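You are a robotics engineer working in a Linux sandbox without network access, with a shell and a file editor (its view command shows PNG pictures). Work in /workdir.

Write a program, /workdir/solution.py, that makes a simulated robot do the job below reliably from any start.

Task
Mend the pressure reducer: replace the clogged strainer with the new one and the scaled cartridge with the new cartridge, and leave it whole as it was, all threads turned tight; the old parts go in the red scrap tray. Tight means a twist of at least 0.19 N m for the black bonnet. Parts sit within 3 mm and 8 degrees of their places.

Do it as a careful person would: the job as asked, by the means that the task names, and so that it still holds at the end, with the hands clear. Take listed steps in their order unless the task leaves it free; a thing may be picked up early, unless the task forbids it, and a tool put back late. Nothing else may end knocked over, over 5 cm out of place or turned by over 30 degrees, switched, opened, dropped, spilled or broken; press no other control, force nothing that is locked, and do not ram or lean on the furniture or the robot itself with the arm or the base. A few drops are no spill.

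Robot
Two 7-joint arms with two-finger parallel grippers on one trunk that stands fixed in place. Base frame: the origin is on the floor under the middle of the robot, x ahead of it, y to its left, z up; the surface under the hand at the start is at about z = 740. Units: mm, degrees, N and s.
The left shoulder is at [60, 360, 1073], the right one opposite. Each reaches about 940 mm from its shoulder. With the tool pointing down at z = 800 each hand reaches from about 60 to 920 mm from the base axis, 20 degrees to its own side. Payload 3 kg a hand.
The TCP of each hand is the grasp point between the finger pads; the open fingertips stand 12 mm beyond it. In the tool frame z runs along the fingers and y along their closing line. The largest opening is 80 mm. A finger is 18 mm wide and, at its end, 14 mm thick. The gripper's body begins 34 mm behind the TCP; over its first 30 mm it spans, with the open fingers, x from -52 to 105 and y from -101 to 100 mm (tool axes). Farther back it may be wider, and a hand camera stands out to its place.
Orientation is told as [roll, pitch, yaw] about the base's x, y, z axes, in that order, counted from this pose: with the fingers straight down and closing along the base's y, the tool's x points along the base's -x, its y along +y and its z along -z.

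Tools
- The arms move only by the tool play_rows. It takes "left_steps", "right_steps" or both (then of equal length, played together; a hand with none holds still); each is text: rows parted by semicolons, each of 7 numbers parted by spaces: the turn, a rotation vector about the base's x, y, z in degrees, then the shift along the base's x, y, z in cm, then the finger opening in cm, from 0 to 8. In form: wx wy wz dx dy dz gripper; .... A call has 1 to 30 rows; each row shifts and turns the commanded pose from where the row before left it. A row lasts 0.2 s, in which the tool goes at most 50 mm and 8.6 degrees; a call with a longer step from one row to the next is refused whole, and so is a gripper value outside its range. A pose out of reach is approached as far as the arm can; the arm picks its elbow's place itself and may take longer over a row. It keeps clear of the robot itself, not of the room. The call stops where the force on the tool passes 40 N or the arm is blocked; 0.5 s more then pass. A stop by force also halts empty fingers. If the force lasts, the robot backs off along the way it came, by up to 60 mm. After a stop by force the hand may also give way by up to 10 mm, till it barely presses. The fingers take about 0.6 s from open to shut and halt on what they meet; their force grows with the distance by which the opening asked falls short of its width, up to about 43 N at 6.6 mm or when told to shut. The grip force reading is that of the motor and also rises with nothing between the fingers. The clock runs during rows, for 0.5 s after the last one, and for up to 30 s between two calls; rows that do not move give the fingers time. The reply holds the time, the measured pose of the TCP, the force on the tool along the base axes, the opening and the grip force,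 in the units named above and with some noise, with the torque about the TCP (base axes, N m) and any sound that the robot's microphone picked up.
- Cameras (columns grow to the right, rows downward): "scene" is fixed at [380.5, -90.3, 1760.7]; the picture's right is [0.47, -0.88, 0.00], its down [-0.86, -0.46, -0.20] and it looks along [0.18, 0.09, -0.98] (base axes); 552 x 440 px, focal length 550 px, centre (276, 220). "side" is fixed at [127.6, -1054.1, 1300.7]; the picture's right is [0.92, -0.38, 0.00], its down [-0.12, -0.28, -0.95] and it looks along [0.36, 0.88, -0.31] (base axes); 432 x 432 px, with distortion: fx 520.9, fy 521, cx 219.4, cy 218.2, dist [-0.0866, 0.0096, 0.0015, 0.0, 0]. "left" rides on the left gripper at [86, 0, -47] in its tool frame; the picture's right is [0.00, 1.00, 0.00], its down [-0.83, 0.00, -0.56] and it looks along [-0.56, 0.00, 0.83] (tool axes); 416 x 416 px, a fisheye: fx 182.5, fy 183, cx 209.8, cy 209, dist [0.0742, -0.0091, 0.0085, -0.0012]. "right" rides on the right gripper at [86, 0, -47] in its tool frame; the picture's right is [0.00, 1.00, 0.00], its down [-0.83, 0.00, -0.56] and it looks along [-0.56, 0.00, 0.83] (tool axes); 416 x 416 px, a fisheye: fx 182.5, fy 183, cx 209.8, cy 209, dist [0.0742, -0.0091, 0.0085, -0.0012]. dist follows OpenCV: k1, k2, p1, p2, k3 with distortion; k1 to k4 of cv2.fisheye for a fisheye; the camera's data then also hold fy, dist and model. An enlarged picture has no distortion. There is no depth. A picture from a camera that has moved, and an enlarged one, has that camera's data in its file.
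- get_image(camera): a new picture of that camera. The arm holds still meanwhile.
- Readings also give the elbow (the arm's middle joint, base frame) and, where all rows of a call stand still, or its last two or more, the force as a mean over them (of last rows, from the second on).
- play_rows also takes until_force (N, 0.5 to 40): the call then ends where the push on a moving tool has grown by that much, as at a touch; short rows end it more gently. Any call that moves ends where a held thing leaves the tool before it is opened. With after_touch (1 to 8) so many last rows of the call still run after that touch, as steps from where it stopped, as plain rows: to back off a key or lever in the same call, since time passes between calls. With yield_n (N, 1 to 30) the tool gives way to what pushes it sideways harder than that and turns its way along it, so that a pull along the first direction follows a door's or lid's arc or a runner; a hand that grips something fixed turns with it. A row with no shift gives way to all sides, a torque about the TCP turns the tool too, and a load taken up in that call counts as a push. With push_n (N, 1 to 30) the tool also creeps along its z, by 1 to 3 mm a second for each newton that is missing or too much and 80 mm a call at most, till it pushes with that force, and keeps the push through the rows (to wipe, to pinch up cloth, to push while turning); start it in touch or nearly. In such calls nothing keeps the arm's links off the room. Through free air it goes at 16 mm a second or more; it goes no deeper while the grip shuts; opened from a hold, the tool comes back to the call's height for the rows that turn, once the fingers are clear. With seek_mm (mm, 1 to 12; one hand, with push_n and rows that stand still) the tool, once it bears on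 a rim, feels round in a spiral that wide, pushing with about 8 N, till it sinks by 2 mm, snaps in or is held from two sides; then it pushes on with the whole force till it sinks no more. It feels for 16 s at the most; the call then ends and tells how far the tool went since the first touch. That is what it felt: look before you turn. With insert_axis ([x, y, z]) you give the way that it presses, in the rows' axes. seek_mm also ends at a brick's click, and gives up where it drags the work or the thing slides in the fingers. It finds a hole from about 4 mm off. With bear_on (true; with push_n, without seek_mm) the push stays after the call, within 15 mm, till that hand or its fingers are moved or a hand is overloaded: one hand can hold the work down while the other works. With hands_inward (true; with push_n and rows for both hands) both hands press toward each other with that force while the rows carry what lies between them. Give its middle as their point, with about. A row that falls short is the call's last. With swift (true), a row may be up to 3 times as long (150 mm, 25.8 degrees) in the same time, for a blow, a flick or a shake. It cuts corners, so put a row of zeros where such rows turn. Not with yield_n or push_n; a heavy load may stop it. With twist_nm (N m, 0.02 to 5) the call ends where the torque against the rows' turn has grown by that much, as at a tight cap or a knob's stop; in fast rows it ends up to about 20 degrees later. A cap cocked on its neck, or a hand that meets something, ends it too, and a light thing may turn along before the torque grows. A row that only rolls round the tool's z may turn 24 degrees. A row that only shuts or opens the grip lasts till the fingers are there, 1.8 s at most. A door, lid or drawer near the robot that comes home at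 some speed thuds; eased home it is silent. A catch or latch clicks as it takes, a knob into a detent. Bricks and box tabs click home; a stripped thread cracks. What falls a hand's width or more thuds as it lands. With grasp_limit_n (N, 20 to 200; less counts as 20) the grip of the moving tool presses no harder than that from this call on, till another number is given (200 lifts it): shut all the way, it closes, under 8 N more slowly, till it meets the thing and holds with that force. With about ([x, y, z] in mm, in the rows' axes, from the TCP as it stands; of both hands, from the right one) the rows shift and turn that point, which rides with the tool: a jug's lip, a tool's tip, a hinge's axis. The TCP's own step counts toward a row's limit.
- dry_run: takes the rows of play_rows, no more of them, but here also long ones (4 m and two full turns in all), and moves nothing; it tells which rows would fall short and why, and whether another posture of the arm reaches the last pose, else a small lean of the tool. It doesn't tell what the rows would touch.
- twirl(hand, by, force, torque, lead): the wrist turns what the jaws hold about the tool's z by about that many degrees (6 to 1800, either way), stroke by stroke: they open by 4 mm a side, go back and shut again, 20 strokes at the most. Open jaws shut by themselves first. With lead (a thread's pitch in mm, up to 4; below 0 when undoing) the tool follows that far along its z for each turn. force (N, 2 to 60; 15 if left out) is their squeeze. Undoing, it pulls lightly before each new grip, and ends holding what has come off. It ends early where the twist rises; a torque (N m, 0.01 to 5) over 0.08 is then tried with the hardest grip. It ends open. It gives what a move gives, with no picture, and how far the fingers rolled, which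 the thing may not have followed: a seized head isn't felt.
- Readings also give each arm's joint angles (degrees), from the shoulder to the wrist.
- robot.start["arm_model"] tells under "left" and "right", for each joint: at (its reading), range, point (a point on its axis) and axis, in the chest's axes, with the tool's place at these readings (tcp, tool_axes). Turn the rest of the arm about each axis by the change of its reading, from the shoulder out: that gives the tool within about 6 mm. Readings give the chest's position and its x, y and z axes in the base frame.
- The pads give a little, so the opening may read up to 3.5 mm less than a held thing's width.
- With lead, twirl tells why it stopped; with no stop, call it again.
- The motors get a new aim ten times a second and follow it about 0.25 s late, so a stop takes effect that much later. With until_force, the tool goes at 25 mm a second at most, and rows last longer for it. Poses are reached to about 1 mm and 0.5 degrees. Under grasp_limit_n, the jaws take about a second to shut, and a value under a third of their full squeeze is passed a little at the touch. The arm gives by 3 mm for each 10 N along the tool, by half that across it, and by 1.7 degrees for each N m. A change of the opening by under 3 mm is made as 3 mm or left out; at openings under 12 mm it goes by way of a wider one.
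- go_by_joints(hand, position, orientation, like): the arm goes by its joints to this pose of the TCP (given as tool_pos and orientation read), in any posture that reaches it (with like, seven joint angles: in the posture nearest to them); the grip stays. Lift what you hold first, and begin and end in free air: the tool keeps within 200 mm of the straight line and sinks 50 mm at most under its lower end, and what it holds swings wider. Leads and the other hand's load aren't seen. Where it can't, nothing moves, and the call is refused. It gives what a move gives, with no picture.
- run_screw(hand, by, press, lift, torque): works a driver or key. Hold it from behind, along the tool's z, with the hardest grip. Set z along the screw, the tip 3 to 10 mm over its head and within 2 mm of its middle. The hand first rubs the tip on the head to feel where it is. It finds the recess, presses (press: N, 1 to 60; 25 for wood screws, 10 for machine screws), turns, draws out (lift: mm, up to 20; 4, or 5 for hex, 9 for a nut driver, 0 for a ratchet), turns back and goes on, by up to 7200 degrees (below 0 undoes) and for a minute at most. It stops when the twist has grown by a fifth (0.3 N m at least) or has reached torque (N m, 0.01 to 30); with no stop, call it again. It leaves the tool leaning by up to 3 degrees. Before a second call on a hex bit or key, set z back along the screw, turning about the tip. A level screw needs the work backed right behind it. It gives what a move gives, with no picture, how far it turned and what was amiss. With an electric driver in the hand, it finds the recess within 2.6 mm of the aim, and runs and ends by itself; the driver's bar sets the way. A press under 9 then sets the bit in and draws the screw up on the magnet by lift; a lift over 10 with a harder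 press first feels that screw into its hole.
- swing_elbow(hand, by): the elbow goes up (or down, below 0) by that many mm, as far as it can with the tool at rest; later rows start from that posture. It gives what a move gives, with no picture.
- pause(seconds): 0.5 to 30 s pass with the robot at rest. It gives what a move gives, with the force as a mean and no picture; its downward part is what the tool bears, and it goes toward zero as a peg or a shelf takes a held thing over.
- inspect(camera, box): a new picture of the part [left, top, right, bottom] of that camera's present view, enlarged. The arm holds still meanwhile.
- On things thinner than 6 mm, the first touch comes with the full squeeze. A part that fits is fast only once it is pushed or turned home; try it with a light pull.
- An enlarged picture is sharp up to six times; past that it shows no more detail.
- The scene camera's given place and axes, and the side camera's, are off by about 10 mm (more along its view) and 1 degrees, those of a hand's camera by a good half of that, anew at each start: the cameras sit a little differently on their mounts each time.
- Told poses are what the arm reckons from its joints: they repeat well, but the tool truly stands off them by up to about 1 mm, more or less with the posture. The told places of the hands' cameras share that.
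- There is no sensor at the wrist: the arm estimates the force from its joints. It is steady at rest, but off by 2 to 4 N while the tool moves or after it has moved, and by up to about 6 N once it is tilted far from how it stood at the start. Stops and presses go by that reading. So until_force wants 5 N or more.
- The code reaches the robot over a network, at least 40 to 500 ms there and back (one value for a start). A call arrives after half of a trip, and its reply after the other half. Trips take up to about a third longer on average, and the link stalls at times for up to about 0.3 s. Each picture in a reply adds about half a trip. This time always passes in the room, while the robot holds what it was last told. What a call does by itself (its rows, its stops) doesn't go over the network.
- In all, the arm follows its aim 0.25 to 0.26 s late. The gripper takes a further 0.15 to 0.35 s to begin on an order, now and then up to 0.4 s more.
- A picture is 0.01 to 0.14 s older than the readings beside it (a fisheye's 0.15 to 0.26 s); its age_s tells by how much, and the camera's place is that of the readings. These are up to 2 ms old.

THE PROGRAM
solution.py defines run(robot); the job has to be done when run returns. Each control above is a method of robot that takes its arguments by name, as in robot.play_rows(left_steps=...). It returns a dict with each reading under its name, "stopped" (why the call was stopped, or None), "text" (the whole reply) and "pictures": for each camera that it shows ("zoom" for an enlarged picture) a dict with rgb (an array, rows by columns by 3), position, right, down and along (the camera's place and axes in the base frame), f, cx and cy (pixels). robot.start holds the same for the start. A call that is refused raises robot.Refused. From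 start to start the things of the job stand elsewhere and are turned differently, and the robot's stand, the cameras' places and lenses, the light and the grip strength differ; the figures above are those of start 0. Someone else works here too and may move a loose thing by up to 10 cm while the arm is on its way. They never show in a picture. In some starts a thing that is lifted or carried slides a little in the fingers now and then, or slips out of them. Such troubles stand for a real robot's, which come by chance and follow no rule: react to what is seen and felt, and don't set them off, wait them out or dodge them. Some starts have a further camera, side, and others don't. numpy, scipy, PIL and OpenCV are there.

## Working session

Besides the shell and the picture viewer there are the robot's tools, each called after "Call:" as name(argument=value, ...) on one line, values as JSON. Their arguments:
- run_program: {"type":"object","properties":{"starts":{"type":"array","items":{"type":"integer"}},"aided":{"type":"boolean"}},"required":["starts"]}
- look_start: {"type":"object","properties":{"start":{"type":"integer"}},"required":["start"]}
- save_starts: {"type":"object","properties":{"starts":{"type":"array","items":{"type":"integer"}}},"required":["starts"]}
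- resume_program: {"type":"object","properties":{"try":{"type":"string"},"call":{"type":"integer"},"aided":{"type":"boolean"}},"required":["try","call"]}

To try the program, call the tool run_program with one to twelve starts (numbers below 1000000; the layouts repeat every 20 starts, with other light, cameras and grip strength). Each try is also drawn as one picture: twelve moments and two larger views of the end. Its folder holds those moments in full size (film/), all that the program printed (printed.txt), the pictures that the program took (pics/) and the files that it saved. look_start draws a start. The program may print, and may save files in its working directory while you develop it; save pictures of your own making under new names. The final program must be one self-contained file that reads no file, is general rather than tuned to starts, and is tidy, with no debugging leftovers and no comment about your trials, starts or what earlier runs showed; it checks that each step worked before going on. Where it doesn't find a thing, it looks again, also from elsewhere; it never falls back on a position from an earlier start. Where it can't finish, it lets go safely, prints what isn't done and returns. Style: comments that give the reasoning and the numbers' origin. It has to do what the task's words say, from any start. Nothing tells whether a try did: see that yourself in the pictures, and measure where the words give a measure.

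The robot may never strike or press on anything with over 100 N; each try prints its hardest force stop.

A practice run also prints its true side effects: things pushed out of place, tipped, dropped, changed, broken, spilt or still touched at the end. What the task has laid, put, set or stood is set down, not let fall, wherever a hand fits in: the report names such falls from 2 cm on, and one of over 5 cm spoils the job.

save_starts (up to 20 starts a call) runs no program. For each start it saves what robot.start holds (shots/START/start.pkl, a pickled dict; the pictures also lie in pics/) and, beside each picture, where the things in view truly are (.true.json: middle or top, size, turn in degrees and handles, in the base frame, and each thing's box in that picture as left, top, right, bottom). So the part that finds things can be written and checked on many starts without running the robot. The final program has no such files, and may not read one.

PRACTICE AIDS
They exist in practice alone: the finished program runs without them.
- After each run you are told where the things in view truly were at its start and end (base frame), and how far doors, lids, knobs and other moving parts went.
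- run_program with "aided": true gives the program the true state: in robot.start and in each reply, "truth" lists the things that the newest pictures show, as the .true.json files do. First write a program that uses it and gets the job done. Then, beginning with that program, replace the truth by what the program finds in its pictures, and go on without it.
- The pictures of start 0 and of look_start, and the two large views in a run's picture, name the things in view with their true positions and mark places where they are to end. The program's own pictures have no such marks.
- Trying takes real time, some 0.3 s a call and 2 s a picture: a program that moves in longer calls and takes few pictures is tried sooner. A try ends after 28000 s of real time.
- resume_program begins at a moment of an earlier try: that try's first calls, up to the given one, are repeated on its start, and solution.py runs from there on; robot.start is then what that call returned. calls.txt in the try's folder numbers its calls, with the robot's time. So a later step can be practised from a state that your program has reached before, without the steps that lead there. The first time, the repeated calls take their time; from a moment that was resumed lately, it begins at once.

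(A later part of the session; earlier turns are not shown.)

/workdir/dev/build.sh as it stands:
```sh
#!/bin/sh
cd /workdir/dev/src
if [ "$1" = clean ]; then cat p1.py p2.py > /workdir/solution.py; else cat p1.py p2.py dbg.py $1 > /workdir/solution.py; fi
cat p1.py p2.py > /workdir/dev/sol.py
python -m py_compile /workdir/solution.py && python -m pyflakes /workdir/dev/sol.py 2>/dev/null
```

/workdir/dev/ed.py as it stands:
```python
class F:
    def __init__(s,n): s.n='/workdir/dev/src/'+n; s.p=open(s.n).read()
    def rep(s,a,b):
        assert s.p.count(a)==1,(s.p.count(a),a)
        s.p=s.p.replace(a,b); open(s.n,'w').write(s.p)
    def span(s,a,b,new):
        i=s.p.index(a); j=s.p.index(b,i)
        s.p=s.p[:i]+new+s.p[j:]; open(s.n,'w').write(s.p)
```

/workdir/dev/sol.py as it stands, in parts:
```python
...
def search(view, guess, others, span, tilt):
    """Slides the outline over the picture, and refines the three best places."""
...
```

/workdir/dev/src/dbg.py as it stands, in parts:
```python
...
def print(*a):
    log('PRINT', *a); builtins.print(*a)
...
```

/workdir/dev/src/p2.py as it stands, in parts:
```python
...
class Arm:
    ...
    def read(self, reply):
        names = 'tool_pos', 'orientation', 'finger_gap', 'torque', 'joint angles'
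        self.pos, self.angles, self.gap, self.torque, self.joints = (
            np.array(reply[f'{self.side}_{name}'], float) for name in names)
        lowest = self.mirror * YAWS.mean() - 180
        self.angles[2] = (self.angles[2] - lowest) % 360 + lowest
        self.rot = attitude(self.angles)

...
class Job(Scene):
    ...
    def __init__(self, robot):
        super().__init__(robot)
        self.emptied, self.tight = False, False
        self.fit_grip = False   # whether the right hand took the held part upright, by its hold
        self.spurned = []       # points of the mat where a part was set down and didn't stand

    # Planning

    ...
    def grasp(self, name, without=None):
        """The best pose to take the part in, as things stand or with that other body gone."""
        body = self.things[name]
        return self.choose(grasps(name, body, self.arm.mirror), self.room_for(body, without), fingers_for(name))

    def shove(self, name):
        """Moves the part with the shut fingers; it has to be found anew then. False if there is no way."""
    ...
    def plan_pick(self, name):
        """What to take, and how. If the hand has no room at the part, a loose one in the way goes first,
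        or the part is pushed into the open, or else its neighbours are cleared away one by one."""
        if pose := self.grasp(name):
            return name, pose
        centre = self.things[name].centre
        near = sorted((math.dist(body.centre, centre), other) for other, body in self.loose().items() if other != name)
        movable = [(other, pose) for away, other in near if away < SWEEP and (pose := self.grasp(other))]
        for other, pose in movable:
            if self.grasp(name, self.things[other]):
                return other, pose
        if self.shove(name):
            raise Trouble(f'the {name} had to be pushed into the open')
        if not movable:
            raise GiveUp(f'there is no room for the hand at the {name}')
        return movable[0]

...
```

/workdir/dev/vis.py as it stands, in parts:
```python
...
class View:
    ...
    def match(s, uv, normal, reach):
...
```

```bash
cd /workdir; awk '$1>=478 && $1<=513' runs/047_start2366/log.txt | grep -v "   dry"| cut -c1-165; echo; awk '$1>=384 && $1<=427' runs/046_start2363/log.txt | grep -v "   dry"| cut -c1-165; echo;  awk '$1>=487 && $1<=861' runs/047_start2368/log.txt | grep -v "   dry\|chose\|found\|confirm"| awk '!/idn/ || $0 ~ /sc 0\.[5-9]/' | cut -c1-150
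```

```text
 481.8     fit #83 old strainer sc 0.64 foot [558.7 189.4 744. ] tilt 0.1 shift [-0.2 -0.4 -0.3] err [0.7 0.4 0.5] 0
 481.8     chose [ 552.3 -113.7  768.3] [  0 -28  50] cost 13.38 clear 20
 481.8 PICK SPRING PLATE r [558.7 189.1 834. ] [ 0.1 -0.3  4.9] 49.7
 481.8     chose [ 552.3 -113.7  768.3] [  0 -28  50] cost 13.38 clear 20
 490.6     fit #85 spring plate sc 0.64 foot [ 552.5 -112.9  740.7] tilt 0.2 shift [-0.7 -0.3 -0. ] err [-0.4  0.1  0.7] 0
 497.3 TROUBLE the fingers missed it
 497.3 RECOVER SPRING PLATE r [ 552.2 -114.   768.5] [ -0.1 -27.9  50.1] 0.0
 503.1 FIND SPRING PLATE r [ 551.5 -114.6  798.7] [ -0.1 -27.9  50.1] 20.0
 503.1     idn #87 spring plate sc 0.6 foot [ 606.  -136.7  740. ] tilt 0.4 shift [ 1.1 -0.2 -0.4] err [-0.1 -0.7 -0. ] 0
 503.1   confirm r [ 551.5 -114.6  798.7] [ -0.1 -27.9  50.1] 20.0
 512.1     idn #88 spring plate sc 0.66 foot [ 605.8 -136.4  740.6] tilt 0.3 shift [-0.2  0.4  0.6] err [-0.3 -0.4  0.6] 0
 512.1   found True cpu 7.08
 512.1 STOOD spring plate goes 0
 512.1     chose [455.6 -43.6 787.4] [  0 -28   5] cost 12.42 clear 20
 512.1 PICK NEW STRAINER r [ 605.9 -136.9  868.2] [ 0.   0.  -0.1] 20.0
 512.1     chose [455.6 -43.6 787.4] [  0 -28   5] cost 12.42 clear 20

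 384.4     fit #71 old strainer sc 0.63 foot [469.  160.1 743.8] tilt 0.1 shift [-0.8 -0.5 -0. ] err [-1.   1.1  0.3] 0
 384.4 NO TOPPLE new cartridge
 384.4 STOOD new cartridge goes 0
 384.4     chose [ 647.  -195.6  782.7] [  0 -28 110] cost 15.08 clear 20
 384.4 PICK SPRING r [469.6 160.1 833.2] [  0.1   0.1 184.8] 49.9
 384.4     chose [ 647.  -195.6  782.7] [  0 -28 110] cost 15.08 clear 20
 392.9     fit #73 spring sc 0.59 foot [ 646.9 -194.9  740.6] tilt 0.5 shift [ 0.5 -0.6 -0.2] err [ 1.  -0.1  0.6] 0
 401.2 TROUBLE the fingers missed it
 401.2 RECOVER SPRING r [ 648.  -196.4  782.6] [ -0.2 -28.1 110.1] 0.0
 407.0 FIND SPRING r [ 648.  -196.2  812.6] [ -0.2 -28.1 110.1] 20.0
 407.0     idn #75 spring sc 0.61 foot [ 714.1 -204.8  739.8] tilt 0.8 shift [-0.6 -2.5 -0.3] err [ 0.1  1.5 -0.2] 0
 407.0   confirm r [ 648.  -196.2  812.6] [ -0.2 -28.1 110.1] 20.0
 426.1     idn #76 spring sc 0.62 foot [ 713.3 -204.9  741. ] tilt 0.3 shift [-0.8 -0.5  1.2] err [-0.7  1.   1. ] 0
 426.1   found True cpu 22.83
 426.1 STOOD spring goes 0
 426.1     chose [693.3  14.5 768.1] [  0 -28 -40] cost 13.37 clear 12
 426.1 PICK SPRING PLATE r [ 713.9 -203.2  866.8] [ 0.1 -0.1  0. ] 20.0
 426.1     chose [693.3  14.5 768.1] [  0 -28 -40] cost 13.37 clear 12

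 487.9 SLIP! toppled new cartridge [ 48. -48.   0.] [ 0.  25.  56.7]
 487.9 FIND NEW CARTRIDGE r [608.7 -93.8 857.3] [ 0.2 25.2 56.8] 50.0
 487.9     idn #75 new cartridge sc 0.55 foot [ 585.8 -133.8  751.3] tilt 78.4 hd 55 shift [  6.2   3.3 -10.5] err [ 0.4 -1.1  0.2] 77
 497.8     idn #76 new cartridge sc 0.57 foot [ 584.6 -133.7  751.6] tilt 78.2 hd 54 shift [-0.9 -0.2  0.4] err [-0.5 -1.3  0.6] 77
 497.8 PICK NEW CARTRIDGE r [ 602.5 -109.7  870.5] [0.1 0.2 0.1] 50.0
 497.8   shove new cartridge r [ 602.5 -109.7  870.5] [0.1 0.2 0.1] 50.0
 524.2 PRINT Trouble: the new cartridge had to be pushed into the open
 524.2 RECOVER NONE r [629.8 -40.  781.4] [ 0.1 20.1 50. ] 0.0
 530.6 FIND NEW CARTRIDGE r [629.5 -39.9 812.2] [ 0.1 20.1 50. ] 20.0
 530.6     idn #78 new cartridge sc 0.6 foot [ 581.6 -135.9  749.9] tilt 77.4 hd 57 shift [-4.2 -1.5 -1.3] err [ 0.3 -0.8 -0.6] 78
 540.5     idn #79 new cartridge sc 0.57 foot [ 580.9 -136.1  751.4] tilt 78.8 hd 56 shift [-0.3 -0.3  0.8] err [-0.1 -1.1  0.1] 78
 540.5 PICK NEW CARTRIDGE r [ 596.8 -111.9  868. ] [ 0.2 -0.2 -0.2] 20.0
 540.5   shove new cartridge r [ 596.8 -111.9  868. ] [ 0.2 -0.2 -0.2] 20.0
 567.3 PRINT Trouble: the new cartridge had to be pushed into the open
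 567.3 RECOVER NONE r [623.4 -41.4 780.4] [-0.1 19.8 65.1] 0.0
 573.9 FIND NEW CARTRIDGE r [623.7 -41.4 810.4] [-0.1 19.8 65.1] 20.0
 573.9     idn #81 new cartridge sc 0.62 foot [ 578.2 -140.9  749.8] tilt 77.3 hd 57 shift [-3.  -4.8 -0.9] err [-0.  -0.9 -0.7] 78
 584.3     idn #82 new cartridge sc 0.55 foot [ 577.4 -140.9  751.8] tilt 78.7 hd 56 shift [-0.4 -0.   1.3] err [-0.5 -0.9  0.6] 78
 584.3 PICK NEW CARTRIDGE r [ 593.9 -116.8  867. ] [0.1 0.1 0.2] 20.0
 584.3   shove new cartridge r [ 593.9 -116.8  867. ] [0.1 0.1 0.2] 20.0
 612.4 PRINT Trouble: the new cartridge had to be pushed into the open
 612.4 RECOVER NONE r [607.4 -24.1 782.5] [-0.2 19.9 64.9] 0.0
 618.7 FIND NEW CARTRIDGE r [607.1 -24.  812.4] [-0.2 19.9 64.9] 20.0
 618.7     idn #84 new cartridge sc 0.61 foot [ 578.8 -146.1  749.9] tilt 77.3 hd 61 shift [-0.7 -4.  -1.3] err [-0.2 -0.9 -0.7] 78
 629.2     idn #85 new cartridge sc 0.55 foot [ 578.  -146.3  752. ] tilt 78.8 hd 60 shift [-0.4 -0.2  1.4] err [-0.7 -1.1  0.7] 78
 629.2 PICK NEW CARTRIDGE r [ 592.7 -121.6  867.4] [ 0.2  0.1 -0.1] 20.0
 629.2   shove new cartridge r [ 592.7 -121.6  867.4] [ 0.2  0.1 -0.1] 20.0
 655.9 PRINT Trouble: the new cartridge had to be pushed into the open
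 655.9 RECOVER NONE r [604.1 -47.1 781.6] [-0.2 19.9 64.9] 0.0
 662.4 FIND NEW CARTRIDGE r [604.1 -46.7 811.5] [-0.2 19.9 64.9] 20.0
 662.4     idn #87 new cartridge sc 0.58 foot [ 578.9 -151.2  750. ] tilt 77.4 hd 65 shift [-1.1 -4.1 -1.3] err [ 0.3 -0.2 -0.5] 78
 672.5     idn #88 new cartridge sc 0.54 foot [ 578.3 -151.5  751.8] tilt 79.2 hd 64 shift [-0.  -0.3  0.9] err [ 0.2 -0.5  0.4] 78
 672.5 PICK NEW CARTRIDGE r [ 591.4 -125.1  867.4] [-0.1 -0.2 -0.1] 20.0
 672.5   shove new cartridge r [ 591.4 -125.1  867.4] [-0.1 -0.2 -0.1] 20.0
 672.5   PLAN bonnet
 681.5     fit #90 bonnet sc 0.57 foot [ 631.2 -149.3  740. ] tilt 0.5 shift [ 0.3  0.1 -0. ] err [-0.2 -0.2 -0. ] 0
 690.7   park bonnet r [ 630.7 -148.7  813.1] [-0.2 -0.1  5. ] 36.0
 690.7   spot tilt 0 [160. 144.   0.] [0. 0. 5.] then [] cpu 0.59
 701.2   lower bonnet r [694.9  58.7 825.7] [-0.2 -0.1  5. ] 36.0
 701.2     fit #92 bonnet sc 0.62 foot [695.2  58.6 752.3] tilt 0.5 shift [-0.2  0.6 -0.2] err [-0.2 -0.3 -0.7] 0
 706.9     fit #93 bonnet sc 0.61 foot [695.4  58.5 739.5] tilt 0.6 shift [-0.3 -0.3 -0.1] err [-0.1 -0.3 -0.5] 0
 706.9   short by -0.76
 706.9   release bonnet r [695.3  58.9 812.9] [-0.2 -0.2  5. ] 36.0
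 712.6     fit #94 bonnet sc 0.62 foot [695.3  59.1 739.8] tilt 0.5 shift [-0.6  0.7  0.3] err [-0.2 -0.8 -0.2] 0
 712.6 PICK NEW CARTRIDGE r [695.6  58.6 866.4] [0.  0.1 5. ] 61.0
 712.6   shove new cartridge r [695.6  58.6 866.4] [0.  0.1 5. ] 61.0
 731.2 PRINT Trouble: the new cartridge had to be pushed into the open
 731.2 RECOVER NONE r [ 592.1 -131.4  771.6] [  0.   20.  -55.2] 0.0
 737.7 FIND NEW CARTRIDGE r [ 591.4 -131.2  801.8] [  0.   20.  -55.2] 20.0
 737.7     idn #97 new cartridge sc 0.53 foot [ 584.1 -113.6  750.5] tilt 77.9 hd 63 shift [ 1.8  1.5 -1.3] err [ 0.1 -0.9 -0.3] 78
 759.1     idn #101 new cartridge sc 0.54 foot [ 583.2 -113.4  751.6] tilt 78.7 hd 63 shift [-0.6  0.2  0.7] err [-0.5 -0.7  0.4] 78
 759.1 PICK NEW CARTRIDGE r [596.7 -86.7 867.3] [-0.1  0.1  0. ] 20.0
 769.1     fit #103 spring plate sc 0.0 foot [647.5  -5.8 739.6] tilt 0.0 shift [0. 0. 0.] err [-0.5 -0.8 -0.4] 0
 769.1 PRINT Trouble: the spring plate may have been moved
 769.1 RECOVER NONE r [602.7 -78.5 810.4] [10.1 29.9 62.8] 50.0
 777.0 FIND SPRING PLATE r [602.6 -78.3 840.1] [10.1 29.9 62.8] 70.0
 777.0     idn #105 spring plate sc 0.65 foot [648.8  -6.1 740.4] tilt 0.4 shift [ 1.2 -0.3  0.8] err [ 0.7 -1.1  0.4] 0
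 786.2     idn #106 spring plate sc 0.67 foot [648.2  -6.1 739.6] tilt 0.8 shift [-0.7  0.  -0.7] err [ 0.  -1.1 -0.4] 0
 786.2 PICK NEW CARTRIDGE r [648.5  -5.7 867.5] [0.1 0.2 0.2] 70.0
 796.7     fit #108 new cartridge sc 0.55 foot [ 584.1 -113.4  750.8] tilt 78.5 hd 63 shift [ 0.5  0.2 -0.6] err [-0.  -0.5 -0.3] 78
 805.3   park new cartridge r [602.9 -78.5 764.9] [ 9.9 30.1 63.4] 36.8
 805.3   spot tilt 0 [  64. -144.    0.] [  0.  -37.2  50. ] then [] cpu 0.6
 814.9   lower new cartridge r [ 597.1 -225.   794.7] [  0.1 -37.3  49.9] 36.8
 814.9     fit #110 new cartridge sc 0.56 foot [ 598.  -230.3  752.6] tilt 12.8 hd 81 shift [-1.  -0.9 -0.3] err [-1.  -0.8 -0.7] 12
 820.5     fit #111 new cartridge sc 0.54 foot [ 599.7 -229.5  741.3] tilt 13.4 hd 80 shift [-0.4 -0.6 -0.1] err [-1.1 -1.8 -1. ] 13
 820.5   short by -0.1
 820.5   release new cartridge r [ 599.4 -223.3  783.5] [ -0.1 -36.9  50.1] 36.8
 825.9     fit #112 new cartridge sc 0.66 foot [ 600.2 -229.2  739.1] tilt 0.2 shift [ 0.5  0.3 -2.3] err [-0.8 -0.3 -0.4] 0
 825.9 STOOD new cartridge goes 8
 825.9 NO TOPPLE spring plate
 825.9 STOOD spring plate goes 0
 825.9 PICK NEW STRAINER r [ 599.6 -223.5  828.8] [ -0.1 -36.8  50. ] 49.6
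 834.8     fit #114 new strainer sc 0.0 foot [431.1 -89.7 740.9] tilt 0.6 shift [ 5.6 -2.   1. ] err [-16.   48.5   1.4] 0
 834.8 TROUBLE the new strainer may have been moved
 834.8 RECOVER NONE r [424.6 -88.8 831.9] [ -0.1 -27.9  50.1] 49.6
 842.9 FIND NEW STRAINER r [424.3 -88.5 861.4] [ -0.2 -27.9  50.1] 69.6
 842.9     idn #118 new strainer sc 0.72 foot [ 446.2 -138.4  739.3] tilt 0.4 shift [-1.2 -5.2 -3.5] err [-0.9 -0.5 -0.2] 0
 860.0     idn #119 new strainer sc 0.71 foot [ 447.3 -138.6  739.8] tilt 0.3 shift [ 1.1 -0.   0.6] err [ 0.2 -0.6  0.3] 0
 860.0 STOOD new strainer goes 0
 860.0 PICK SPRING r [ 445.8 -137.8  867.6] [-0.1  0.3  0. ] 69.6
```

```bash
cd /workdir/dev; python - <<'E'
from ed import F
f=F('p2.py')
f.rep('''        or the part is pushed into the open, or else its neighbours are cleared away one by one."""
        if pose := self.grasp(name):
            return name, pose
''','''        or the part is pushed into the open. Where two pushes don't help, the nearest neighbour is cleared away."""
        pushes, self.pushes = self.pushes, 0
        if pose := self.grasp(name):
            return name, pose
''')
f.rep('''        if self.shove(name):
            raise Trouble''','''        if (pushes < 2 or not movable) and self.shove(name):
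            self.pushes = pushes + 1
            raise Trouble''')
f.rep('''        self.spurned = []       # points of the mat where a part was set down and didn't stand
''','''        self.spurned = []       # points of the mat where a part was set down and didn't stand
        self.pushes = 0         # how often in a row a part has had to be pushed
''')
E
sed -i 's/^SEED, RATE, MOST = .*/SEED, RATE, MOST = 7, 0.12, 3/' src/x3.py
./build.sh x3.py; awk 'length>120' sol.py
```

```text
(no output)
```

Call:
run_program(starts=[2372,2373,2374,2375,2376,2377,2378,2379], aided=true)

```text
start 2372: the program ran to its end; ended at 826 s after 502 calls; force stops 0; side effects: none; picture: runs/048_start2372/film.png
truly, at the start (base frame, mm): new strainer middle [717.0, -67.0, 759.0], turned 91.0 degrees; new cartridge middle [469.0, -162.0, 769.0], turned -175.0 degrees; black bonnet middle [535.0, -85.0, 857.0], turned -90.0 degrees; scrap top [507.0, 86.0, 744.0], turned -77.0 degrees; red scrap tray middle [507.0, 86.0, 754.0], turned -77.0 degrees; long cut tube middle [592.0, 210.0, 754.0], turned 0.0 degrees; bright copper tee middle [447.0, 236.0, 749.0], turned 175.0 degrees; long cut tube middle [640.0, 210.0, 754.0], turned 0.0 degrees; red-handled ball valve middle [504.0, 299.0, 765.0], turned -84.0 degrees; long cut tube middle [688.0, 210.0, 754.0], turned 0.0 degrees; bright end cap middle [452.0, 345.0, 747.0], turned 90.0 degrees
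truly, at the end (base frame, mm): new strainer middle [535.0, -85.0, 803.0], turned 91.0 degrees; new cartridge middle [535.0, -85.0, 818.0], turned -175.0 degrees; black bonnet middle [535.0, -85.0, 857.0], turned 83.0 degrees; clogged strainer middle [485.0, 81.0, 763.0], turned -14.0 degrees; scaled cartridge middle [531.0, 93.0, 773.0], turned -90.0 degrees; scrap top [507.0, 86.0, 744.0], turned -77.0 degrees; red scrap tray middle [507.0, 86.0, 754.0], turned -77.0 degrees; bright copper tee middle [447.0, 236.0, 749.0], turned 175.0 degrees; long cut tube middle [592.0, 210.0, 754.0], turned 0.0 degrees; long cut tube middle [640.0, 210.0, 754.0], turned 0.0 degrees; red-handled ball valve middle [504.0, 299.0, 765.0], turned -84.0 degrees; long cut tube middle [688.0, 210.0, 754.0], turned 0.0 degrees; bright end cap middle [452.0, 345.0, 747.0], turned 90.0 degrees; blue-handled ball valve middle [484.0, 512.0, 765.0], turned -98.0 degrees; bright end cap middle [450.0, 455.0, 747.0], turned 90.0 degrees; bright end cap middle [444.0, 400.0, 747.0], turned 90.0 degrees
Trouble: the held thing left the tool
Trouble: the held thing left the tool
The bonnet sinks no more and bears a twist of 0.56 N m.
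Done.

start 2373: the program ran to its end; ended at 748 s after 339 calls; force stops 0; side effects: pv strainer old on the floor; pv strainer old was dropped, not set down; picture: runs/048_start2373/film.png
truly, at the start (base frame, mm): new strainer middle [442.0, -42.0, 759.0], turned -111.0 degrees; new cartridge middle [616.0, 21.0, 769.0], turned 67.0 degrees; black bonnet middle [535.0, -85.0, 857.0], turned -90.0 degrees; scrap top [473.0, 124.0, 744.0], turned -71.0 degrees; red-handled ball valve middle [504.0, 299.0, 765.0], turned -84.0 degrees; long cut tube middle [592.0, 210.0, 754.0], turned 0.0 degrees; long cut tube middle [640.0, 210.0, 754.0], turned 0.0 degrees; long cut tube middle [688.0, 210.0, 754.0], turned 0.0 degrees; bright copper tee middle [447.0, 236.0, 749.0], turned 175.0 degrees; red scrap tray middle [473.0, 124.0, 754.0], turned -71.0 degrees; bright end cap middle [452.0, 345.0, 747.0], turned 90.0 degrees; bright copper elbow middle [517.0, 406.0, 749.0], turned 155.0 degrees; bright end cap middle [444.0, 400.0, 747.0], turned 90.0 degrees
truly, at the end (base frame, mm): new strainer middle [442.0, -42.0, 759.0], turned -111.0 degrees; new cartridge middle [616.0, 21.0, 769.0], turned 67.0 degrees; red valve spring middle [583.0, -230.0, 760.0], turned -150.0 degrees; brass spring plate middle [664.0, -230.0, 751.0], turned -120.0 degrees; black bonnet middle [633.0, -150.0, 791.0], turned -85.0 degrees; scaled cartridge middle [496.0, 132.0, 773.0], turned -90.0 degrees; scrap top [473.0, 124.0, 744.0], turned -71.0 degrees; blue-handled ball valve middle [484.0, 512.0, 765.0], turned -98.0 degrees; bright end cap middle [450.0, 455.0, 747.0], turned 90.0 degrees; bright end cap middle [444.0, 400.0, 747.0], turned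 90.0 degrees; medium cut tube middle [558.0, 572.0, 778.0], turned 90.0 degrees; bright copper tee middle [457.0, 584.0, 749.0], turned -172.0 degrees; bright end cap middle [452.0, 345.0, 747.0], turned 90.0 degrees; bright copper elbow middle [517.0, 406.0, 749.0], turned 155.0 degrees; red-handled ball valve middle [504.0, 299.0, 765.0], turned -84.0 degrees; short cut tube middle [606.0, 572.0, 768.0], turned 90.0 degrees
Trouble: the spring plate may have been moved
Trouble: the held thing left the tool
Trouble: the held thing left the tool
Stopped: the old strainer is nowhere to be seen. Not done: scrap the old strainer, fit the new strainer, fit the new cartridge, fit the slip ring, fit the spring, fit the spring plate, fit the bonnet, tighten the bonnet

start 2374: the program ran to its end; ended at 827 s after 498 calls; force stops 0; side effects: none; picture: runs/048_start2374/film.png
truly, at the start (base frame, mm): new strainer middle [595.0, -87.0, 759.0], turned -55.0 degrees; new cartridge middle [465.0, -176.0, 769.0], turned -95.0 degrees; black bonnet middle [485.0, -35.0, 857.0], turned -90.0 degrees; scrap top [438.0, 158.0, 744.0], turned -116.0 degrees; long cut tube middle [590.0, 260.0, 754.0], turned 0.0 degrees; long cut tube middle [542.0, 260.0, 754.0], turned 0.0 degrees; long cut tube middle [638.0, 260.0, 754.0], turned 0.0 degrees; pressure reducer leaflet middle [795.0, -53.0, 873.0], turned -93.0 degrees
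truly, at the end (base frame, mm): new strainer middle [484.0, -35.0, 803.0], turned -55.0 degrees; new cartridge middle [484.0, -34.0, 818.0], turned -95.0 degrees; black bonnet middle [485.0, -35.0, 857.0], turned 93.0 degrees; clogged strainer middle [459.0, 147.0, 763.0], turned -90.0 degrees; scaled cartridge middle [417.0, 167.0, 773.0], turned -89.0 degrees; scrap top [438.0, 158.0, 744.0], turned -116.0 degrees; red scrap tray middle [438.0, 158.0, 754.0], turned -116.0 degrees; long cut tube middle [542.0, 260.0, 754.0], turned 0.0 degrees; bright copper tee middle [397.0, 286.0, 749.0], turned 175.0 degrees; long cut tube middle [590.0, 260.0, 754.0], turned 0.0 degrees; red-handled ball valve middle [454.0, 349.0, 765.0], turned -84.0 degrees; long cut tube middle [638.0, 260.0, 754.0], turned 0.0 degrees; bright end cap middle [402.0, 395.0, 747.0], turned 90.0 degrees; blue-handled ball valve middle [434.0, 562.0, 765.0], turned -98.0 degrees; bright end cap middle [400.0, 505.0, 747.0], turned 90.0 degrees; bright end cap middle [394.0, 450.0, 747.0], turned 90.0 degrees
Trouble: the held thing left the tool
Trouble: the held thing left the tool
The bonnet sinks no more and bears a twist of 0.45 N m.
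Done.

start 2375: the program ran to its end; ended at 1265 s after 601 calls; force stops 0; side effects: none; picture: runs/048_start2375/film.png
truly, at the start (base frame, mm): new strainer middle [602.0, -153.0, 759.0], turned 46.0 degrees; new cartridge middle [686.0, 37.0, 769.0], turned -31.0 degrees; black bonnet middle [535.0, 15.0, 857.0], turned -90.0 degrees; scrap top [479.0, 193.0, 744.0], turned -57.0 degrees; long cut tube middle [592.0, 310.0, 754.0], turned 0.0 degrees; long cut tube middle [640.0, 310.0, 754.0], turned 0.0 degrees; red-handled ball valve middle [504.0, 399.0, 765.0], turned -84.0 degrees; long cut tube middle [688.0, 310.0, 754.0], turned 0.0 degrees; bright copper tee middle [447.0, 336.0, 749.0], turned 175.0 degrees; bright end cap middle [452.0, 445.0, 747.0], turned 90.0 degrees; bright copper elbow middle [517.0, 506.0, 749.0], turned 155.0 degrees; red scrap tray middle [479.0, 193.0, 754.0], turned -57.0 degrees; bright end cap middle [444.0, 500.0, 747.0], turned 90.0 degrees
truly, at the end (base frame, mm): new strainer middle [535.0, 15.0, 803.0], turned 46.0 degrees; new cartridge middle [535.0, 16.0, 818.0], turned 141.0 degrees; yellow slip ring middle [536.0, 16.0, 833.0], turned -91.0 degrees; black bonnet middle [535.0, 15.0, 857.0], turned 74.0 degrees; clogged strainer middle [458.0, 179.0, 763.0], turned -91.0 degrees; scaled cartridge middle [501.0, 205.0, 773.0], turned -90.0 degrees; scrap top [479.0, 193.0, 744.0], turned -57.0 degrees; red scrap tray middle [479.0, 193.0, 754.0], turned -57.0 degrees; bright copper tee middle [447.0, 336.0, 749.0], turned 175.0 degrees; long cut tube middle [592.0, 310.0, 754.0], turned 0.0 degrees; red-handled ball valve middle [504.0, 399.0, 765.0], turned -84.0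 degrees; long cut tube middle [640.0, 310.0, 754.0], turned 0.0 degrees; long cut tube middle [688.0, 310.0, 754.0], turned 0.0 degrees; bright end cap middle [452.0, 445.0, 747.0], turned 90.0 degrees; bright end cap middle [444.0, 500.0, 747.0], turned 90.0 degrees; bright end cap middle [450.0, 555.0, 747.0], turned 90.0 degrees
Trouble: the held thing left the tool
Trouble: the bonnet had to be pushed into the open
Trouble: the new cartridge may have been moved
Trouble: the held thing left the tool
Trouble: the held thing left the tool
The bonnet sinks no more and bears a twist of 0.51 N m.
Done.

start 2376: the program ran to its end; ended at 806 s after 512 calls; force stops 0; side effects: none; picture: runs/048_start2376/film.png
truly, at the start (base frame, mm): new strainer middle [455.0, -261.0, 759.0], turned 88.0 degrees; new cartridge middle [636.0, -231.0, 769.0], turned -148.0 degrees; black bonnet middle [535.0, -135.0, 857.0], turned -90.0 degrees; scrap top [487.0, 53.0, 744.0], turned -62.0 degrees; long cut tube middle [640.0, 160.0, 754.0], turned 0.0 degrees; long cut tube middle [688.0, 160.0, 754.0], turned 0.0 degrees; long cut tube middle [592.0, 160.0, 754.0], turned 0.0 degrees; red-handled ball valve middle [504.0, 249.0, 765.0], turned -84.0 degrees; bright copper tee middle [447.0, 186.0, 749.0], turned 175.0 degrees; red scrap tray middle [487.0, 53.0, 754.0], turned -62.0 degrees; riser leaflet middle [899.0, 350.0, 873.0], turned -90.0 degrees; bright copper elbow middle [518.0, 356.0, 749.0], turned 155.0 degrees
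truly, at the end (base frame, mm): new strainer middle [535.0, -135.0, 803.0], turned 89.0 degrees; new cartridge middle [535.0, -135.0, 818.0], turned -148.0 degrees; black bonnet middle [535.0, -135.0, 857.0], turned 82.0 degrees; clogged strainer middle [466.0, 42.0, 763.0], turned 24.0 degrees; scaled cartridge middle [508.0, 66.0, 773.0], turned -90.0 degrees; scrap top [488.0, 54.0, 744.0], turned -62.0 degrees; red scrap tray middle [488.0, 54.0, 754.0], turned -62.0 degrees; bright copper tee middle [447.0, 186.0, 749.0], turned 175.0 degrees; long cut tube middle [592.0, 160.0, 754.0], turned 0.0 degrees; red-handled ball valve middle [504.0, 249.0, 765.0], turned -84.0 degrees; long cut tube middle [640.0, 160.0, 754.0], turned 0.0 degrees; long cut tube middle [688.0, 160.0, 754.0], turned 0.0 degrees; bright end cap middle [452.0, 295.0, 747.0], turned 90.0 degrees; blue-handled ball valve middle [484.0, 462.0, 765.0], turned -98.0 degrees; medium cut tube middle [558.0, 522.0, 778.0], turned 90.0 degrees; bright copper tee middle [457.0, 534.0, 749.0], turned -172.0 degrees
Trouble: the held thing left the tool
Trouble: the held thing left the tool
Trouble: the held thing left the tool
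Trouble: the new strainer may have been moved
The bonnet sinks no more and bears a twist of 0.53 N m.
Done.

start 2377: the program ran to its end; ended at 1164 s after 553 calls; force stops 0; side effects: none; picture: runs/048_start2377/film.png
truly, at the start (base frame, mm): new strainer middle [472.0, 4.0, 759.0], turned 91.0 degrees; new cartridge middle [718.0, -144.0, 769.0], turned -159.0 degrees; black bonnet middle [535.0, -35.0, 857.0], turned -90.0 degrees; scrap top [475.0, 161.0, 744.0], turned -97.0 degrees; long cut tube middle [592.0, 260.0, 754.0], turned 0.0 degrees; long cut tube middle [640.0, 260.0, 754.0], turned 0.0 degrees; red-handled ball valve middle [504.0, 349.0, 765.0], turned -84.0 degrees; long cut tube middle [688.0, 260.0, 754.0], turned 0.0 degrees; bright copper tee middle [447.0, 286.0, 749.0], turned 175.0 degrees; red scrap tray middle [475.0, 161.0, 754.0], turned -97.0 degrees; bright end cap middle [452.0, 395.0, 747.0], turned 90.0 degrees; bright copper elbow middle [517.0, 456.0, 749.0], turned 155.0 degrees; bright end cap middle [444.0, 450.0, 747.0], turned 90.0 degrees; riser leaflet middle [899.0, 450.0, 873.0], turned -90.0 degrees
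truly, at the end (base frame, mm): new strainer middle [179.0, -9.0, 66.0], turned 88.0 degrees; new cartridge middle [718.0, -144.0, 769.0], turned -159.0 degrees; yellow slip ring middle [631.0, -99.0, 744.0], turned -30.0 degrees; red valve spring middle [715.0, -23.0, 760.0], turned -46.0 degrees; brass spring plate middle [632.0, -195.0, 751.0], turned 165.0 degrees; black bonnet middle [534.0, -195.0, 791.0], turned -86.0 degrees; clogged strainer middle [500.0, 159.0, 763.0], turned -89.0 degrees; scaled cartridge middle [451.0, 163.0, 773.0], turned -90.0 degrees; scrap top [475.0, 161.0, 744.0], turned -97.0 degrees; pressure reducer leaflet middle [896.0, -2.0, 873.0], turned -80.0 degrees; blue-handled ball valve middle [484.0, 562.0, 765.0], turned -98.0 degrees; bright end cap middle [444.0, 450.0, 747.0], turned 90.0 degrees; bright end cap middle [450.0, 505.0, 747.0], turned 90.0 degrees; bright end cap middle [452.0, 395.0, 747.0], turned 90.0 degrees; bright copper elbow middle [517.0, 456.0, 749.0], turned 155.0 degrees; red-handled ball valve middle [504.0, 349.0, 765.0], turned -84.0 degrees
Trouble: the held thing left the tool
Trouble: it needs another grasp
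Trouble: the held thing left the tool
Trouble: the arm fell short
Trouble: the held thing left the tool
Stopped: the new strainer is nowhere to be seen. Not done: fit the new strainer, fit the new cartridge, fit the slip ring, fit the spring, fit the spring plate, fit the bonnet, tighten the bonnet

start 2378: the program ran to its end; ended at 889 s after 551 calls; force stops 0; side effects: none; picture: runs/048_start2378/film.png
truly, at the start (base frame, mm): new strainer middle [431.0, -142.0, 759.0], turned 62.0 degrees; new cartridge middle [391.0, 61.0, 769.0], turned 160.0 degrees; black bonnet middle [485.0, 15.0, 857.0], turned -90.0 degrees; scrap top [471.0, 189.0, 744.0], turned -78.0 degrees; long cut tube middle [638.0, 310.0, 754.0], turned 0.0 degrees; long cut tube middle [590.0, 310.0, 754.0], turned 0.0 degrees; long cut tube middle [542.0, 310.0, 754.0], turned 0.0 degrees; red-handled ball valve middle [454.0, 399.0, 765.0], turned -84.0 degrees; riser leaflet middle [849.0, 500.0, 873.0], turned -90.0 degrees; red scrap tray middle [471.0, 189.0, 754.0], turned -78.0 degrees; bright copper tee middle [397.0, 336.0, 749.0], turned 175.0 degrees; bright copper elbow middle [467.0, 506.0, 749.0], turned 155.0 degrees; bright end cap middle [402.0, 445.0, 747.0], turned 90.0 degrees; pressure reducer leaflet middle [864.0, 27.0, 873.0], turned -76.0 degrees
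truly, at the end (base frame, mm): new strainer middle [486.0, 15.0, 803.0], turned 63.0 degrees; new cartridge middle [486.0, 16.0, 818.0], turned 158.0 degrees; black bonnet middle [485.0, 15.0, 857.0], turned 93.0 degrees; clogged strainer middle [446.0, 184.0, 763.0], turned -89.0 degrees; scaled cartridge middle [495.0, 194.0, 773.0], turned -89.0 degrees; scrap top [471.0, 189.0, 744.0], turned -78.0 degrees; red scrap tray middle [471.0, 189.0, 754.0], turned -78.0 degrees; long cut tube middle [542.0, 310.0, 754.0], turned 0.0 degrees; bright copper tee middle [397.0, 336.0, 749.0], turned 175.0 degrees; long cut tube middle [590.0, 310.0, 754.0], turned 0.0 degrees; red-handled ball valve middle [454.0, 399.0, 765.0], turned -84.0 degrees; long cut tube middle [638.0, 310.0, 754.0], turned 0.0 degrees; bright end cap middle [402.0, 445.0, 747.0], turned 90.0 degrees; bright end cap middle [394.0, 500.0, 747.0], turned 90.0 degrees; bright end cap middle [400.0, 555.0, 747.0], turned 90.0 degrees; bright copper elbow middle [467.0, 506.0, 749.0], turned 155.0 degrees
Trouble: the held thing left the tool
Trouble: the held thing left the tool
The bonnet sinks no more and bears a twist of 0.56 N m.
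Done.

start 2379: the program ran to its end; ended at 1509 s after 875 calls; force stops 0; side effects: none; picture: runs/048_start2379/film.png
truly, at the start (base frame, mm): new strainer middle [572.0, -194.0, 759.0], turned 148.0 degrees; new cartridge middle [401.0, -122.0, 769.0], turned 122.0 degrees; black bonnet middle [485.0, -85.0, 857.0], turned -90.0 degrees; scrap top [479.0, 95.0, 744.0], turned -87.0 degrees; long cut tube middle [590.0, 210.0, 754.0], turned 0.0 degrees; long cut tube middle [638.0, 210.0, 754.0], turned 0.0 degrees; long cut tube middle [542.0, 210.0, 754.0], turned 0.0 degrees
truly, at the end (base frame, mm): new strainer middle [485.0, -85.0, 803.0], turned 169.0 degrees; new cartridge middle [486.0, -86.0, 818.0], turned 121.0 degrees; black bonnet middle [485.0, -85.0, 857.0], turned 92.0 degrees; clogged strainer middle [454.0, 93.0, 763.0], turned -89.0 degrees; scaled cartridge middle [504.0, 97.0, 773.0], turned -105.0 degrees; scrap top [479.0, 95.0, 744.0], turned -87.0 degrees; red scrap tray middle [479.0, 95.0, 754.0], turned -87.0 degrees; long cut tube middle [542.0, 210.0, 754.0], turned 0.0 degrees; bright copper tee middle [397.0, 236.0, 749.0], turned 175.0 degrees; long cut tube middle [590.0, 210.0, 754.0], turned 0.0 degrees; red-handled ball valve middle [454.0, 299.0, 765.0], turned -84.0 degrees; long cut tube middle [638.0, 210.0, 754.0], turned 0.0 degrees; bright end cap middle [402.0, 345.0, 747.0], turned 90.0 degrees; blue-handled ball valve middle [434.0, 512.0, 765.0], turned -98.0 degrees; medium cut tube middle [508.0, 572.0, 778.0], turned 90.0 degrees; bright end cap middle [400.0, 455.0, 747.0], turned 90.0 degrees
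Trouble: the held thing left the tool
Trouble: the new strainer may have been moved
Trouble: the spring plate had to be pushed into the open
Trouble: the spring plate had to be pushed into the open
Trouble: the spring plate had to be pushed into the open
Trouble: the spring plate had to be pushed into the open
Trouble: the spring plate had to be pushed into the open
Trouble: the spring plate had to be pushed into the open
Trouble: the spring plate had to be pushed into the open
Trouble: the spring plate had to be pushed into the open
Trouble: the spring plate had to be pushed into the open
Trouble: the spring plate had to be pushed into the open
Trouble: the held thing left the tool
Trouble: the held thing left the tool
The bonnet sinks no more and bears a twist of 0.57 N m.
Done.
```

```bash
cd /workdir; dev/build.sh clean; for d in runs/048*; do echo == $d; grep "SLIP!\|NONE then\|Error\|then \[n" $d/log.txt | cut -c1-110; done
```

```text
== runs/048_start2372
 533.7 SLIP! spring plate [541.6, -91.9, 909.7]
 587.4 SLIP! spring plate [670.1, -20.9, 787.9]
== runs/048_start2373
 413.3 SLIP! slip ring [695.1, -143.5, 832.0]
 491.7 SLIP! old strainer [522.2, -53.1, 869.3]
== runs/048_start2374
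 475.2 SLIP! slip ring [570.9, -9.5, 871.6]
 516.5 SLIP! slip ring [562.1, 11.1, 800.1]
== runs/048_start2375
 245.6 SLIP! bonnet [553.7, 1.7, 968.2]
 448.5   spot tilt 0 [ -32. -144.    0.] [  0.   76.4 -25. ] then [np.float64(-28.0)] cpu 0.9
 459.5 SLIP! bonnet [597.0, 65.9, 935.6]
 750.0   spot tilt 78 [-80. -64.   0.] [   0.    1. -185.] then [np.float64(50.0)] cpu 0.92
 927.3 SLIP! spring [726.3, -144.6, 849.0]
== runs/048_start2376
 199.6 SLIP! bonnet [567.7, -143.9, 966.6]
 300.5 SLIP! slip ring [630.3, -242.7, 870.4]
 363.3 SLIP! old strainer [482.6, -2.6, 866.4]
== runs/048_start2377
 316.7 SLIP! spring [605.7, -48.0, 895.0]
 459.2 SLIP! bonnet [575.1, -155.2, 826.6]
 496.0   spot tilt 90 [144. -16.   0.] [ 0.  -0.7 80. ] then [np.float64(50.0)] cpu 1.29
 558.7   spot tilt 0 [176.  16.   0.] [  0.  -29.6 125. ] then [np.float64(50.0)] cpu 1.19
 705.9 SLIP! new strainer [489.8, -7.2, 867.7]
== runs/048_start2378
 282.8 SLIP! bonnet [484.6, 15.4, 956.2]
 693.9 SLIP! bonnet [580.9, -48.7, 924.1]
== runs/048_start2379
 243.0 SLIP! spring plate [602.3, -189.5, 905.0]
 791.5   spot tilt 117 [ -96. -160.    0.] [  0.   14.1 185. ] then [np.float64(45.0)] cpu 0.91
 830.4   spot tilt 50 [-96. 176.   0.] [  0. -17. 185.] then [np.float64(45.0)] cpu 0.97
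1026.5 SLIP! new strainer [485.2, -173.2, 866.4]
1110.0   spot tilt 81 [ -16. -144.    0.] [  0.   -1.2 -55. ] then [np.float64(50.0)] cpu 0.6
1172.5 SLIP! new strainer [515.6, -212.3, 853.7]
```

```bash
cd /workdir; awk '$1>=243 && $1<=800' runs/048_start2379/log.txt | grep -v "   dry\|chose\|found\|confirm\|PRINT\|FIND\|shove\|PICK\|lower\|short\|release\|fit #"| awk '!/idn/ || $0 ~ /sc 0\.[5-9]/' | awk '/idn/{if(p)next; p=1} !/idn/{p=0} {print}' | cut -c1-125; grep SURVEY runs/048_start2379/log.txt | cut -c1-50; grep -B4 "fell short" runs/048_start2377/log.txt | cut -c1-150
```

```text
 243.0 SLIP! spring plate [602.3, -189.5, 905.0]
 243.0 RECOVER SPRING PLATE r [ 602.3 -189.5  905. ] [-0.2  0.1 14. ] 0.0
 248.5     idn #48 spring plate sc 0.59 foot [ 698.2 -193.   744.5] tilt 49.9 hd 175 shift [-3.3  1.1  0.6] err [-0.2 -1.3 -0
 254.0   recheck spring r [ 689.7 -192.7  866.5] [0.1 0.1 0.1] 20.0
 260.7     idn #50 spring sc 0.63 foot [484.7 -85.6 872.4] tilt 179.5 hd 114 shift [-0.4 -0.1  0.5] err [-0.3 -0.5  0.4] 0
 260.7   PLAN new strainer
 281.6 RECOVER NONE r [ 572.6 -194.1  829.1] [  0.1  -0.3 124.7] 50.0
 340.1     idn #66 new strainer sc 0.67 foot [ 547.1 -196.8  740.7] tilt 0.7 shift [ 5.8  0.7 -5.7] err [-0.1 -0.7  1.2] 0
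 371.9      >> [681.6, -194.8, 774.8] [0.0, -20.2, 20.1] 0.0 [0.1, -0.1, 0.3] ['stopped in row 3 (right hand): the force on t
 379.6 RECOVER NONE r [ 681.8 -261.   775. ] [  0.  -20.2  20.1] 0.0
 384.6     idn #69 spring plate sc 0.67 foot [ 699.4 -195.6  748.1] tilt 64.8 hd -136 shift [  2.1 -10.3   1.1] err [ 0.2 -0.
 408.6      >> [685.7, -207.8, 775.8] [0.0, -19.9, 20.1] 0.0 [-0.6, -0.2, 0.6] ['stopped in row 30 (right hand): the force on
 416.5 RECOVER NONE r [ 628.7 -240.4  776.7] [  0.  -19.9  20.1] 0.0
 421.8   UNWIND [-108.4  -50.6  124.1  122.9   92.    34.4  -69.4]
 436.3     idn #73 spring plate sc 0.5 foot [ 690.8 -203.4  756.4] tilt 116.7 hd -135 shift [ 4.4  4.4 -0.1] err [-1.2 -1.3  
 436.3   PLAN new strainer
 451.5   park new strainer r [ 546.9 -196.2  783.8] [  0.2   0.  110.3] 36.8
 451.5   spot tilt 0 [   0. -144.    0.] [  0.   0. 110.] then [] cpu 0.52
 459.9      >> [485.8, -229.3, 783.9] [0.2, 0.0, 109.8] 36.8 [-1.9, -1.3, 0.3] ['stopped in row 7 (right hand): the force on 
 486.1 RECOVER NONE r [ 660.8 -282.9  763.1] [ -0.3 -20.2   5.2] 0.0
 491.6     idn #81 spring plate sc 0.56 foot [ 684.9 -299.7  754.9] tilt 116.2 hd -87 shift [ 0.3 -0.2 -0.9] err [-0.6 -0.6 -
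 515.7      >> [674.5, -311.0, 772.6] [-0.1, -20.1, -9.8] 0.0 [-1.3, 0.4, 0.8] ['stopped in row 3 (right hand): the force on 
 525.1 RECOVER NONE r [ 587.8 -311.2  773.4] [  0.  -20.1  -9.8] 0.0
 530.4     idn #84 spring plate sc 0.58 foot [ 681.7 -299.1  754.7] tilt 116.3 hd -76 shift [-1.2  1.4  0.6] err [-0.  -0.7 -
 555.0      >> [676.7, -311.9, 773.8] [0.1, -20.0, 4.9] 0.0 [-0.3, -0.7, -0.4] ['stopped in row 3 (right hand): the force on 
 564.5 RECOVER NONE r [ 589.8 -311.9  774.8] [  0.1 -20.    4.9] 0.0
 569.5     idn #87 spring plate sc 0.57 foot [ 677.8 -298.5  754.7] tilt 116.1 hd -66 shift [-1.9  1.3  0.4] err [-0.1 -0.5 -
 592.8      >> [672.5, -311.5, 772.8] [0.2, -20.2, -10.1] 0.0 [-0.9, -1.5, 0.1] ['stopped in row 30 (right hand): the force o
 602.3 RECOVER NONE r [ 585.7 -311.6  773.9] [  0.2 -20.2 -10.1] 0.0
 607.5     idn #90 spring plate sc 0.63 foot [ 668.2 -299.2  755.4] tilt 116.2 hd -40 shift [-6.9  2.7  2.1] err [-1.2 -0.5 -
 631.1 RECOVER NONE r [ 666.4 -318.5  760.9] [  0.1 -19.9  -9.9] 0.0
 636.4     idn #93 spring plate sc 0.52 foot [ 682.6 -380.1  755.4] tilt 116.7 hd 90 shift [ 1.6 -0.9 -0.4] err [-0.4 -0.3 -0
 675.5 RECOVER NONE r [ 589.7 -347.4  773.9] [ -0.2 -20.1  -9.9] 0.0
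 695.0     idn #103 spring plate sc 0.55 foot [ 679.3 -381.3  754. ] tilt 116.3 hd 83 shift [-1.1 -0.8 -0.5] err [-0.5 -1.5 -
 712.3      >> [677.3, -369.5, 775.1] [-0.2, -20.0, 5.0] 0.0 [-0.1, -0.6, 0.1] ['stopped in row 3 (right hand): the force on 
 721.7 RECOVER NONE r [ 594.8 -346.5  775.3] [ -0.1 -20.    5. ] 0.0
 738.9     idn #108 spring plate sc 0.55 foot [ 669.5 -377.2  754.9] tilt 117.6 hd 62 shift [-5.3  0.3  1.9] err [ 0.1 -0.6 -
 758.5 RECOVER NONE r [ 631.4 -407.8  760. ] [  0. -20.   5.] 0.0
 763.7     idn #110 spring plate sc 0.53 foot [ 601.7 -403.1  755.7] tilt 116.2 hd 40 shift [ 0.2  0.6 -0.1] err [-1.7 -0.8 -
 791.5   park spring plate r [ 611.4 -396.8  756.2] [ 0.  14.8 39.2] 23.6
 791.5   spot tilt 117 [ -96. -160.    0.] [  0.   14.1 185. ] then [np.float64(45.0)] cpu 0.91
 129.5 SURVEY [485.1 -85.4 739.9] mount [-2.98, 1.
 518.6     fit #73 spring sc 0.77 foot [676.4 -50.1 751.8] tilt 89.8 hd -100 shift [-2.8  1.1 -0.1] err [ 0.1  0.2 -0.2] 90
 518.6 PICK SPRING r [675.5 -70.4 804.4] [ 0.  -0.8 80.3] 36.4
 518.6     chose [673.8 -65.7 756.1] [ 0.  45.  80.4] cost 27.94 clear 12
 529.2     fit #75 spring sc 0.66 foot [676.7 -49.9 752.3] tilt 90.5 hd -100 shift [0.2 0.3 0.3] err [0.3 0.4 0.1] 90
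 536.3 PRINT Trouble: the arm fell short
```

```bash
cd /workdir; cat > dev/drops.py <<'E'
import glob,re,pickle,numpy as np
TN = {'bonnet': 'black bonnet', 'spring': 'red valve spring', 'spring plate': 'brass spring plate', 'slip ring': 'yellow slip ring','old cartridge': 'scaled cartridge', 'old strainer': 'clogged strainer', 'new strainer': 'new strainer', 'new cartridge': 'new cartridge'}
hold={'bonnet':73,'spring plate':25,'spring':39,'slip ring':14,'old cartridge':57,'new cartridge':57,'old strainer':44,'new strainer':44}
rows=[]
for f in sorted(glob.glob('runs/*/log.txt')):
    L=open(f).read().split('\n'); c=None
    for i,l in enumerate(L):
        if 'SURVEY' in l: c=np.array(re.findall(r'-?\d+\.?\d*',l.split('SURVEY')[1])[:3],float)
        m=re.match(r'\s*([\d.]+) SLIP! ([a-z ]+) \[(.*)\]$',l)
        if m and m[2] in TN and c is not None:
            p=np.array(m[3].split(','),float); end=None
            for j in range(i+1,len(L)):
                if 'found False' in L[j]: break
                if 'found True' in L[j]:
                    k=re.search(r'idn #\d+ ([a-z ]+) sc .* foot \[(.*?)\] tilt ([\d.]+)',L[j-1])
                    if k and k[1]==m[2]: end=(np.array(k[2].split(),float),float(k[3])); break
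            d=p-c
            on=abs(d[0])<37+19 and abs(d[1])<97+19
            rows.append((on,d[0],m[2],d[1],d[2]-hold[m[2]],end,p,f[5:-8]))
for on in (False,True):
    R=[r for r in rows if r[0]==on]
    up=[r for r in R if r[5] and (r[5][1]<12 or r[5][1]>168)]
    print('over valve zone' if on else 'flat',len(R),'upright',len(up),'lost',[(r[2],round(r[1]),round(r[3]),round(r[4]),r[7]) for r in R if not r[5]])
    print('  toppled (name,x,y,h,moved x,y):',[(r[2][-6:],round(r[1]),round(r[3]),round(r[4]),*np.round(r[5][0]-r[6])[:2].astype(int).tolist()) for r in R if r[5] and 12<=r[5][1]<=168])
E
python dev/drops.py
```

```text
Traceback (most recent call last):
  File "/workdir/dev/drops.py", line 11, in <module>
    p=np.array(m[3].split(','),float); end=None
ValueError: could not convert string to float: '531.6 -59.  870. '
```

```bash
cd /workdir; sed -i "s/m\[3\].split(',')/m[3].replace(',',' ').split()/" dev/drops.py; python dev/drops.py
```

```text
flat 42 upright 25 lost [('bonnet', 40, -120, 13, '048_start2377')]
  toppled (name,x,y,h,moved x,y): [(' plate', 185, 8, 49, 5, 16), (' plate', 164, 73, 63, 1, 14), ('spring', 65, -73, 106, -33, -10), ('rainer', -32, 127, 81, -98, -74), ('tridge', 80, 8, 94, -10, 2), ('tridge', 89, 40, 14, -43, -47), ('spring', 105, 163, 43, 11, -20), (' plate', 160, -32, 104, 0, 7), ('rainer', -33, 126, 82, -109, -51), (' plate', 48, -160, 59, -1, 1), ('tridge', 79, 8, 93, 50, 4), ('tridge', 150, 33, -5, -7, -15), ('tridge', 153, 46, -6, -12, -39), ('rainer', -52, 133, 82, -51, -34), ('spring', 71, -13, 116, 10, 17), (' plate', 117, -104, 140, 96, -3)]
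over valve zone 46 upright 10 lost [('old strainer', -13, 32, 83, '048_start2373'), ('new strainer', -45, 28, 84, '048_start2377')]
  toppled (name,x,y,h,moved x,y): [('p ring', -31, -49, 118, 102, 434), ('spring', 46, -101, 116, -98, -237), ('spring', 45, -70, 117, 128, -1), ('tridge', 32, 13, 92, 53, 14), ('tridge', 20, -108, 39, 35, 15), ('spring', 15, -16, 118, 146, -23), (' plate', 31, -102, 138, -2, -160), ('spring', -1, -112, 117, -51, -4), ('bonnet', 46, -74, 57, 46, -12), (' plate', 35, -55, 79, 25, -29), ('bonnet', 47, -73, 54, 49, 37), ('spring', -33, -59, 60, 8, 3), ('bonnet', 47, -74, 55, 44, 4), (' plate', 34, -54, 53, 202, -10), ('bonnet', 46, -74, 55, 82, 26), (' plate', 34, -55, 81, 118, -34), ('bonnet', 46, -74, 55, 169, 56), ('bonnet', 47, -74, 55, 55, 1), (' plate', 34, -55, 53, 17, 49), ('bonnet', 47, -74, 55, 130, 17), (' plate', 35, -59, 62, 107, -30), ('bonnet', 47, -73, 54, 39, -15), (' plate', 34, -55, 86, 18, 54), ('bonnet', 47, -73, 55, 206, 118), ('spring', -34, -68, 60, -117, -12), ('bonnet', 47, -74, 54, 58, 37), (' plate', 35, -63, 47, 58, -12), ('spring', 36, -58, 57, 41, -38), ('bonnet', 46, -74, 54, 23, -3), (' plate', 33, -63, 81, 61, -23), ('spring', -35, -59, 60, -16, -3), (' plate', 7, -7, 145, 133, 66), ('bonnet', 19, -13, 155, 48, 115), ('rainer', 0, -88, 82, -1, -65)]
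```

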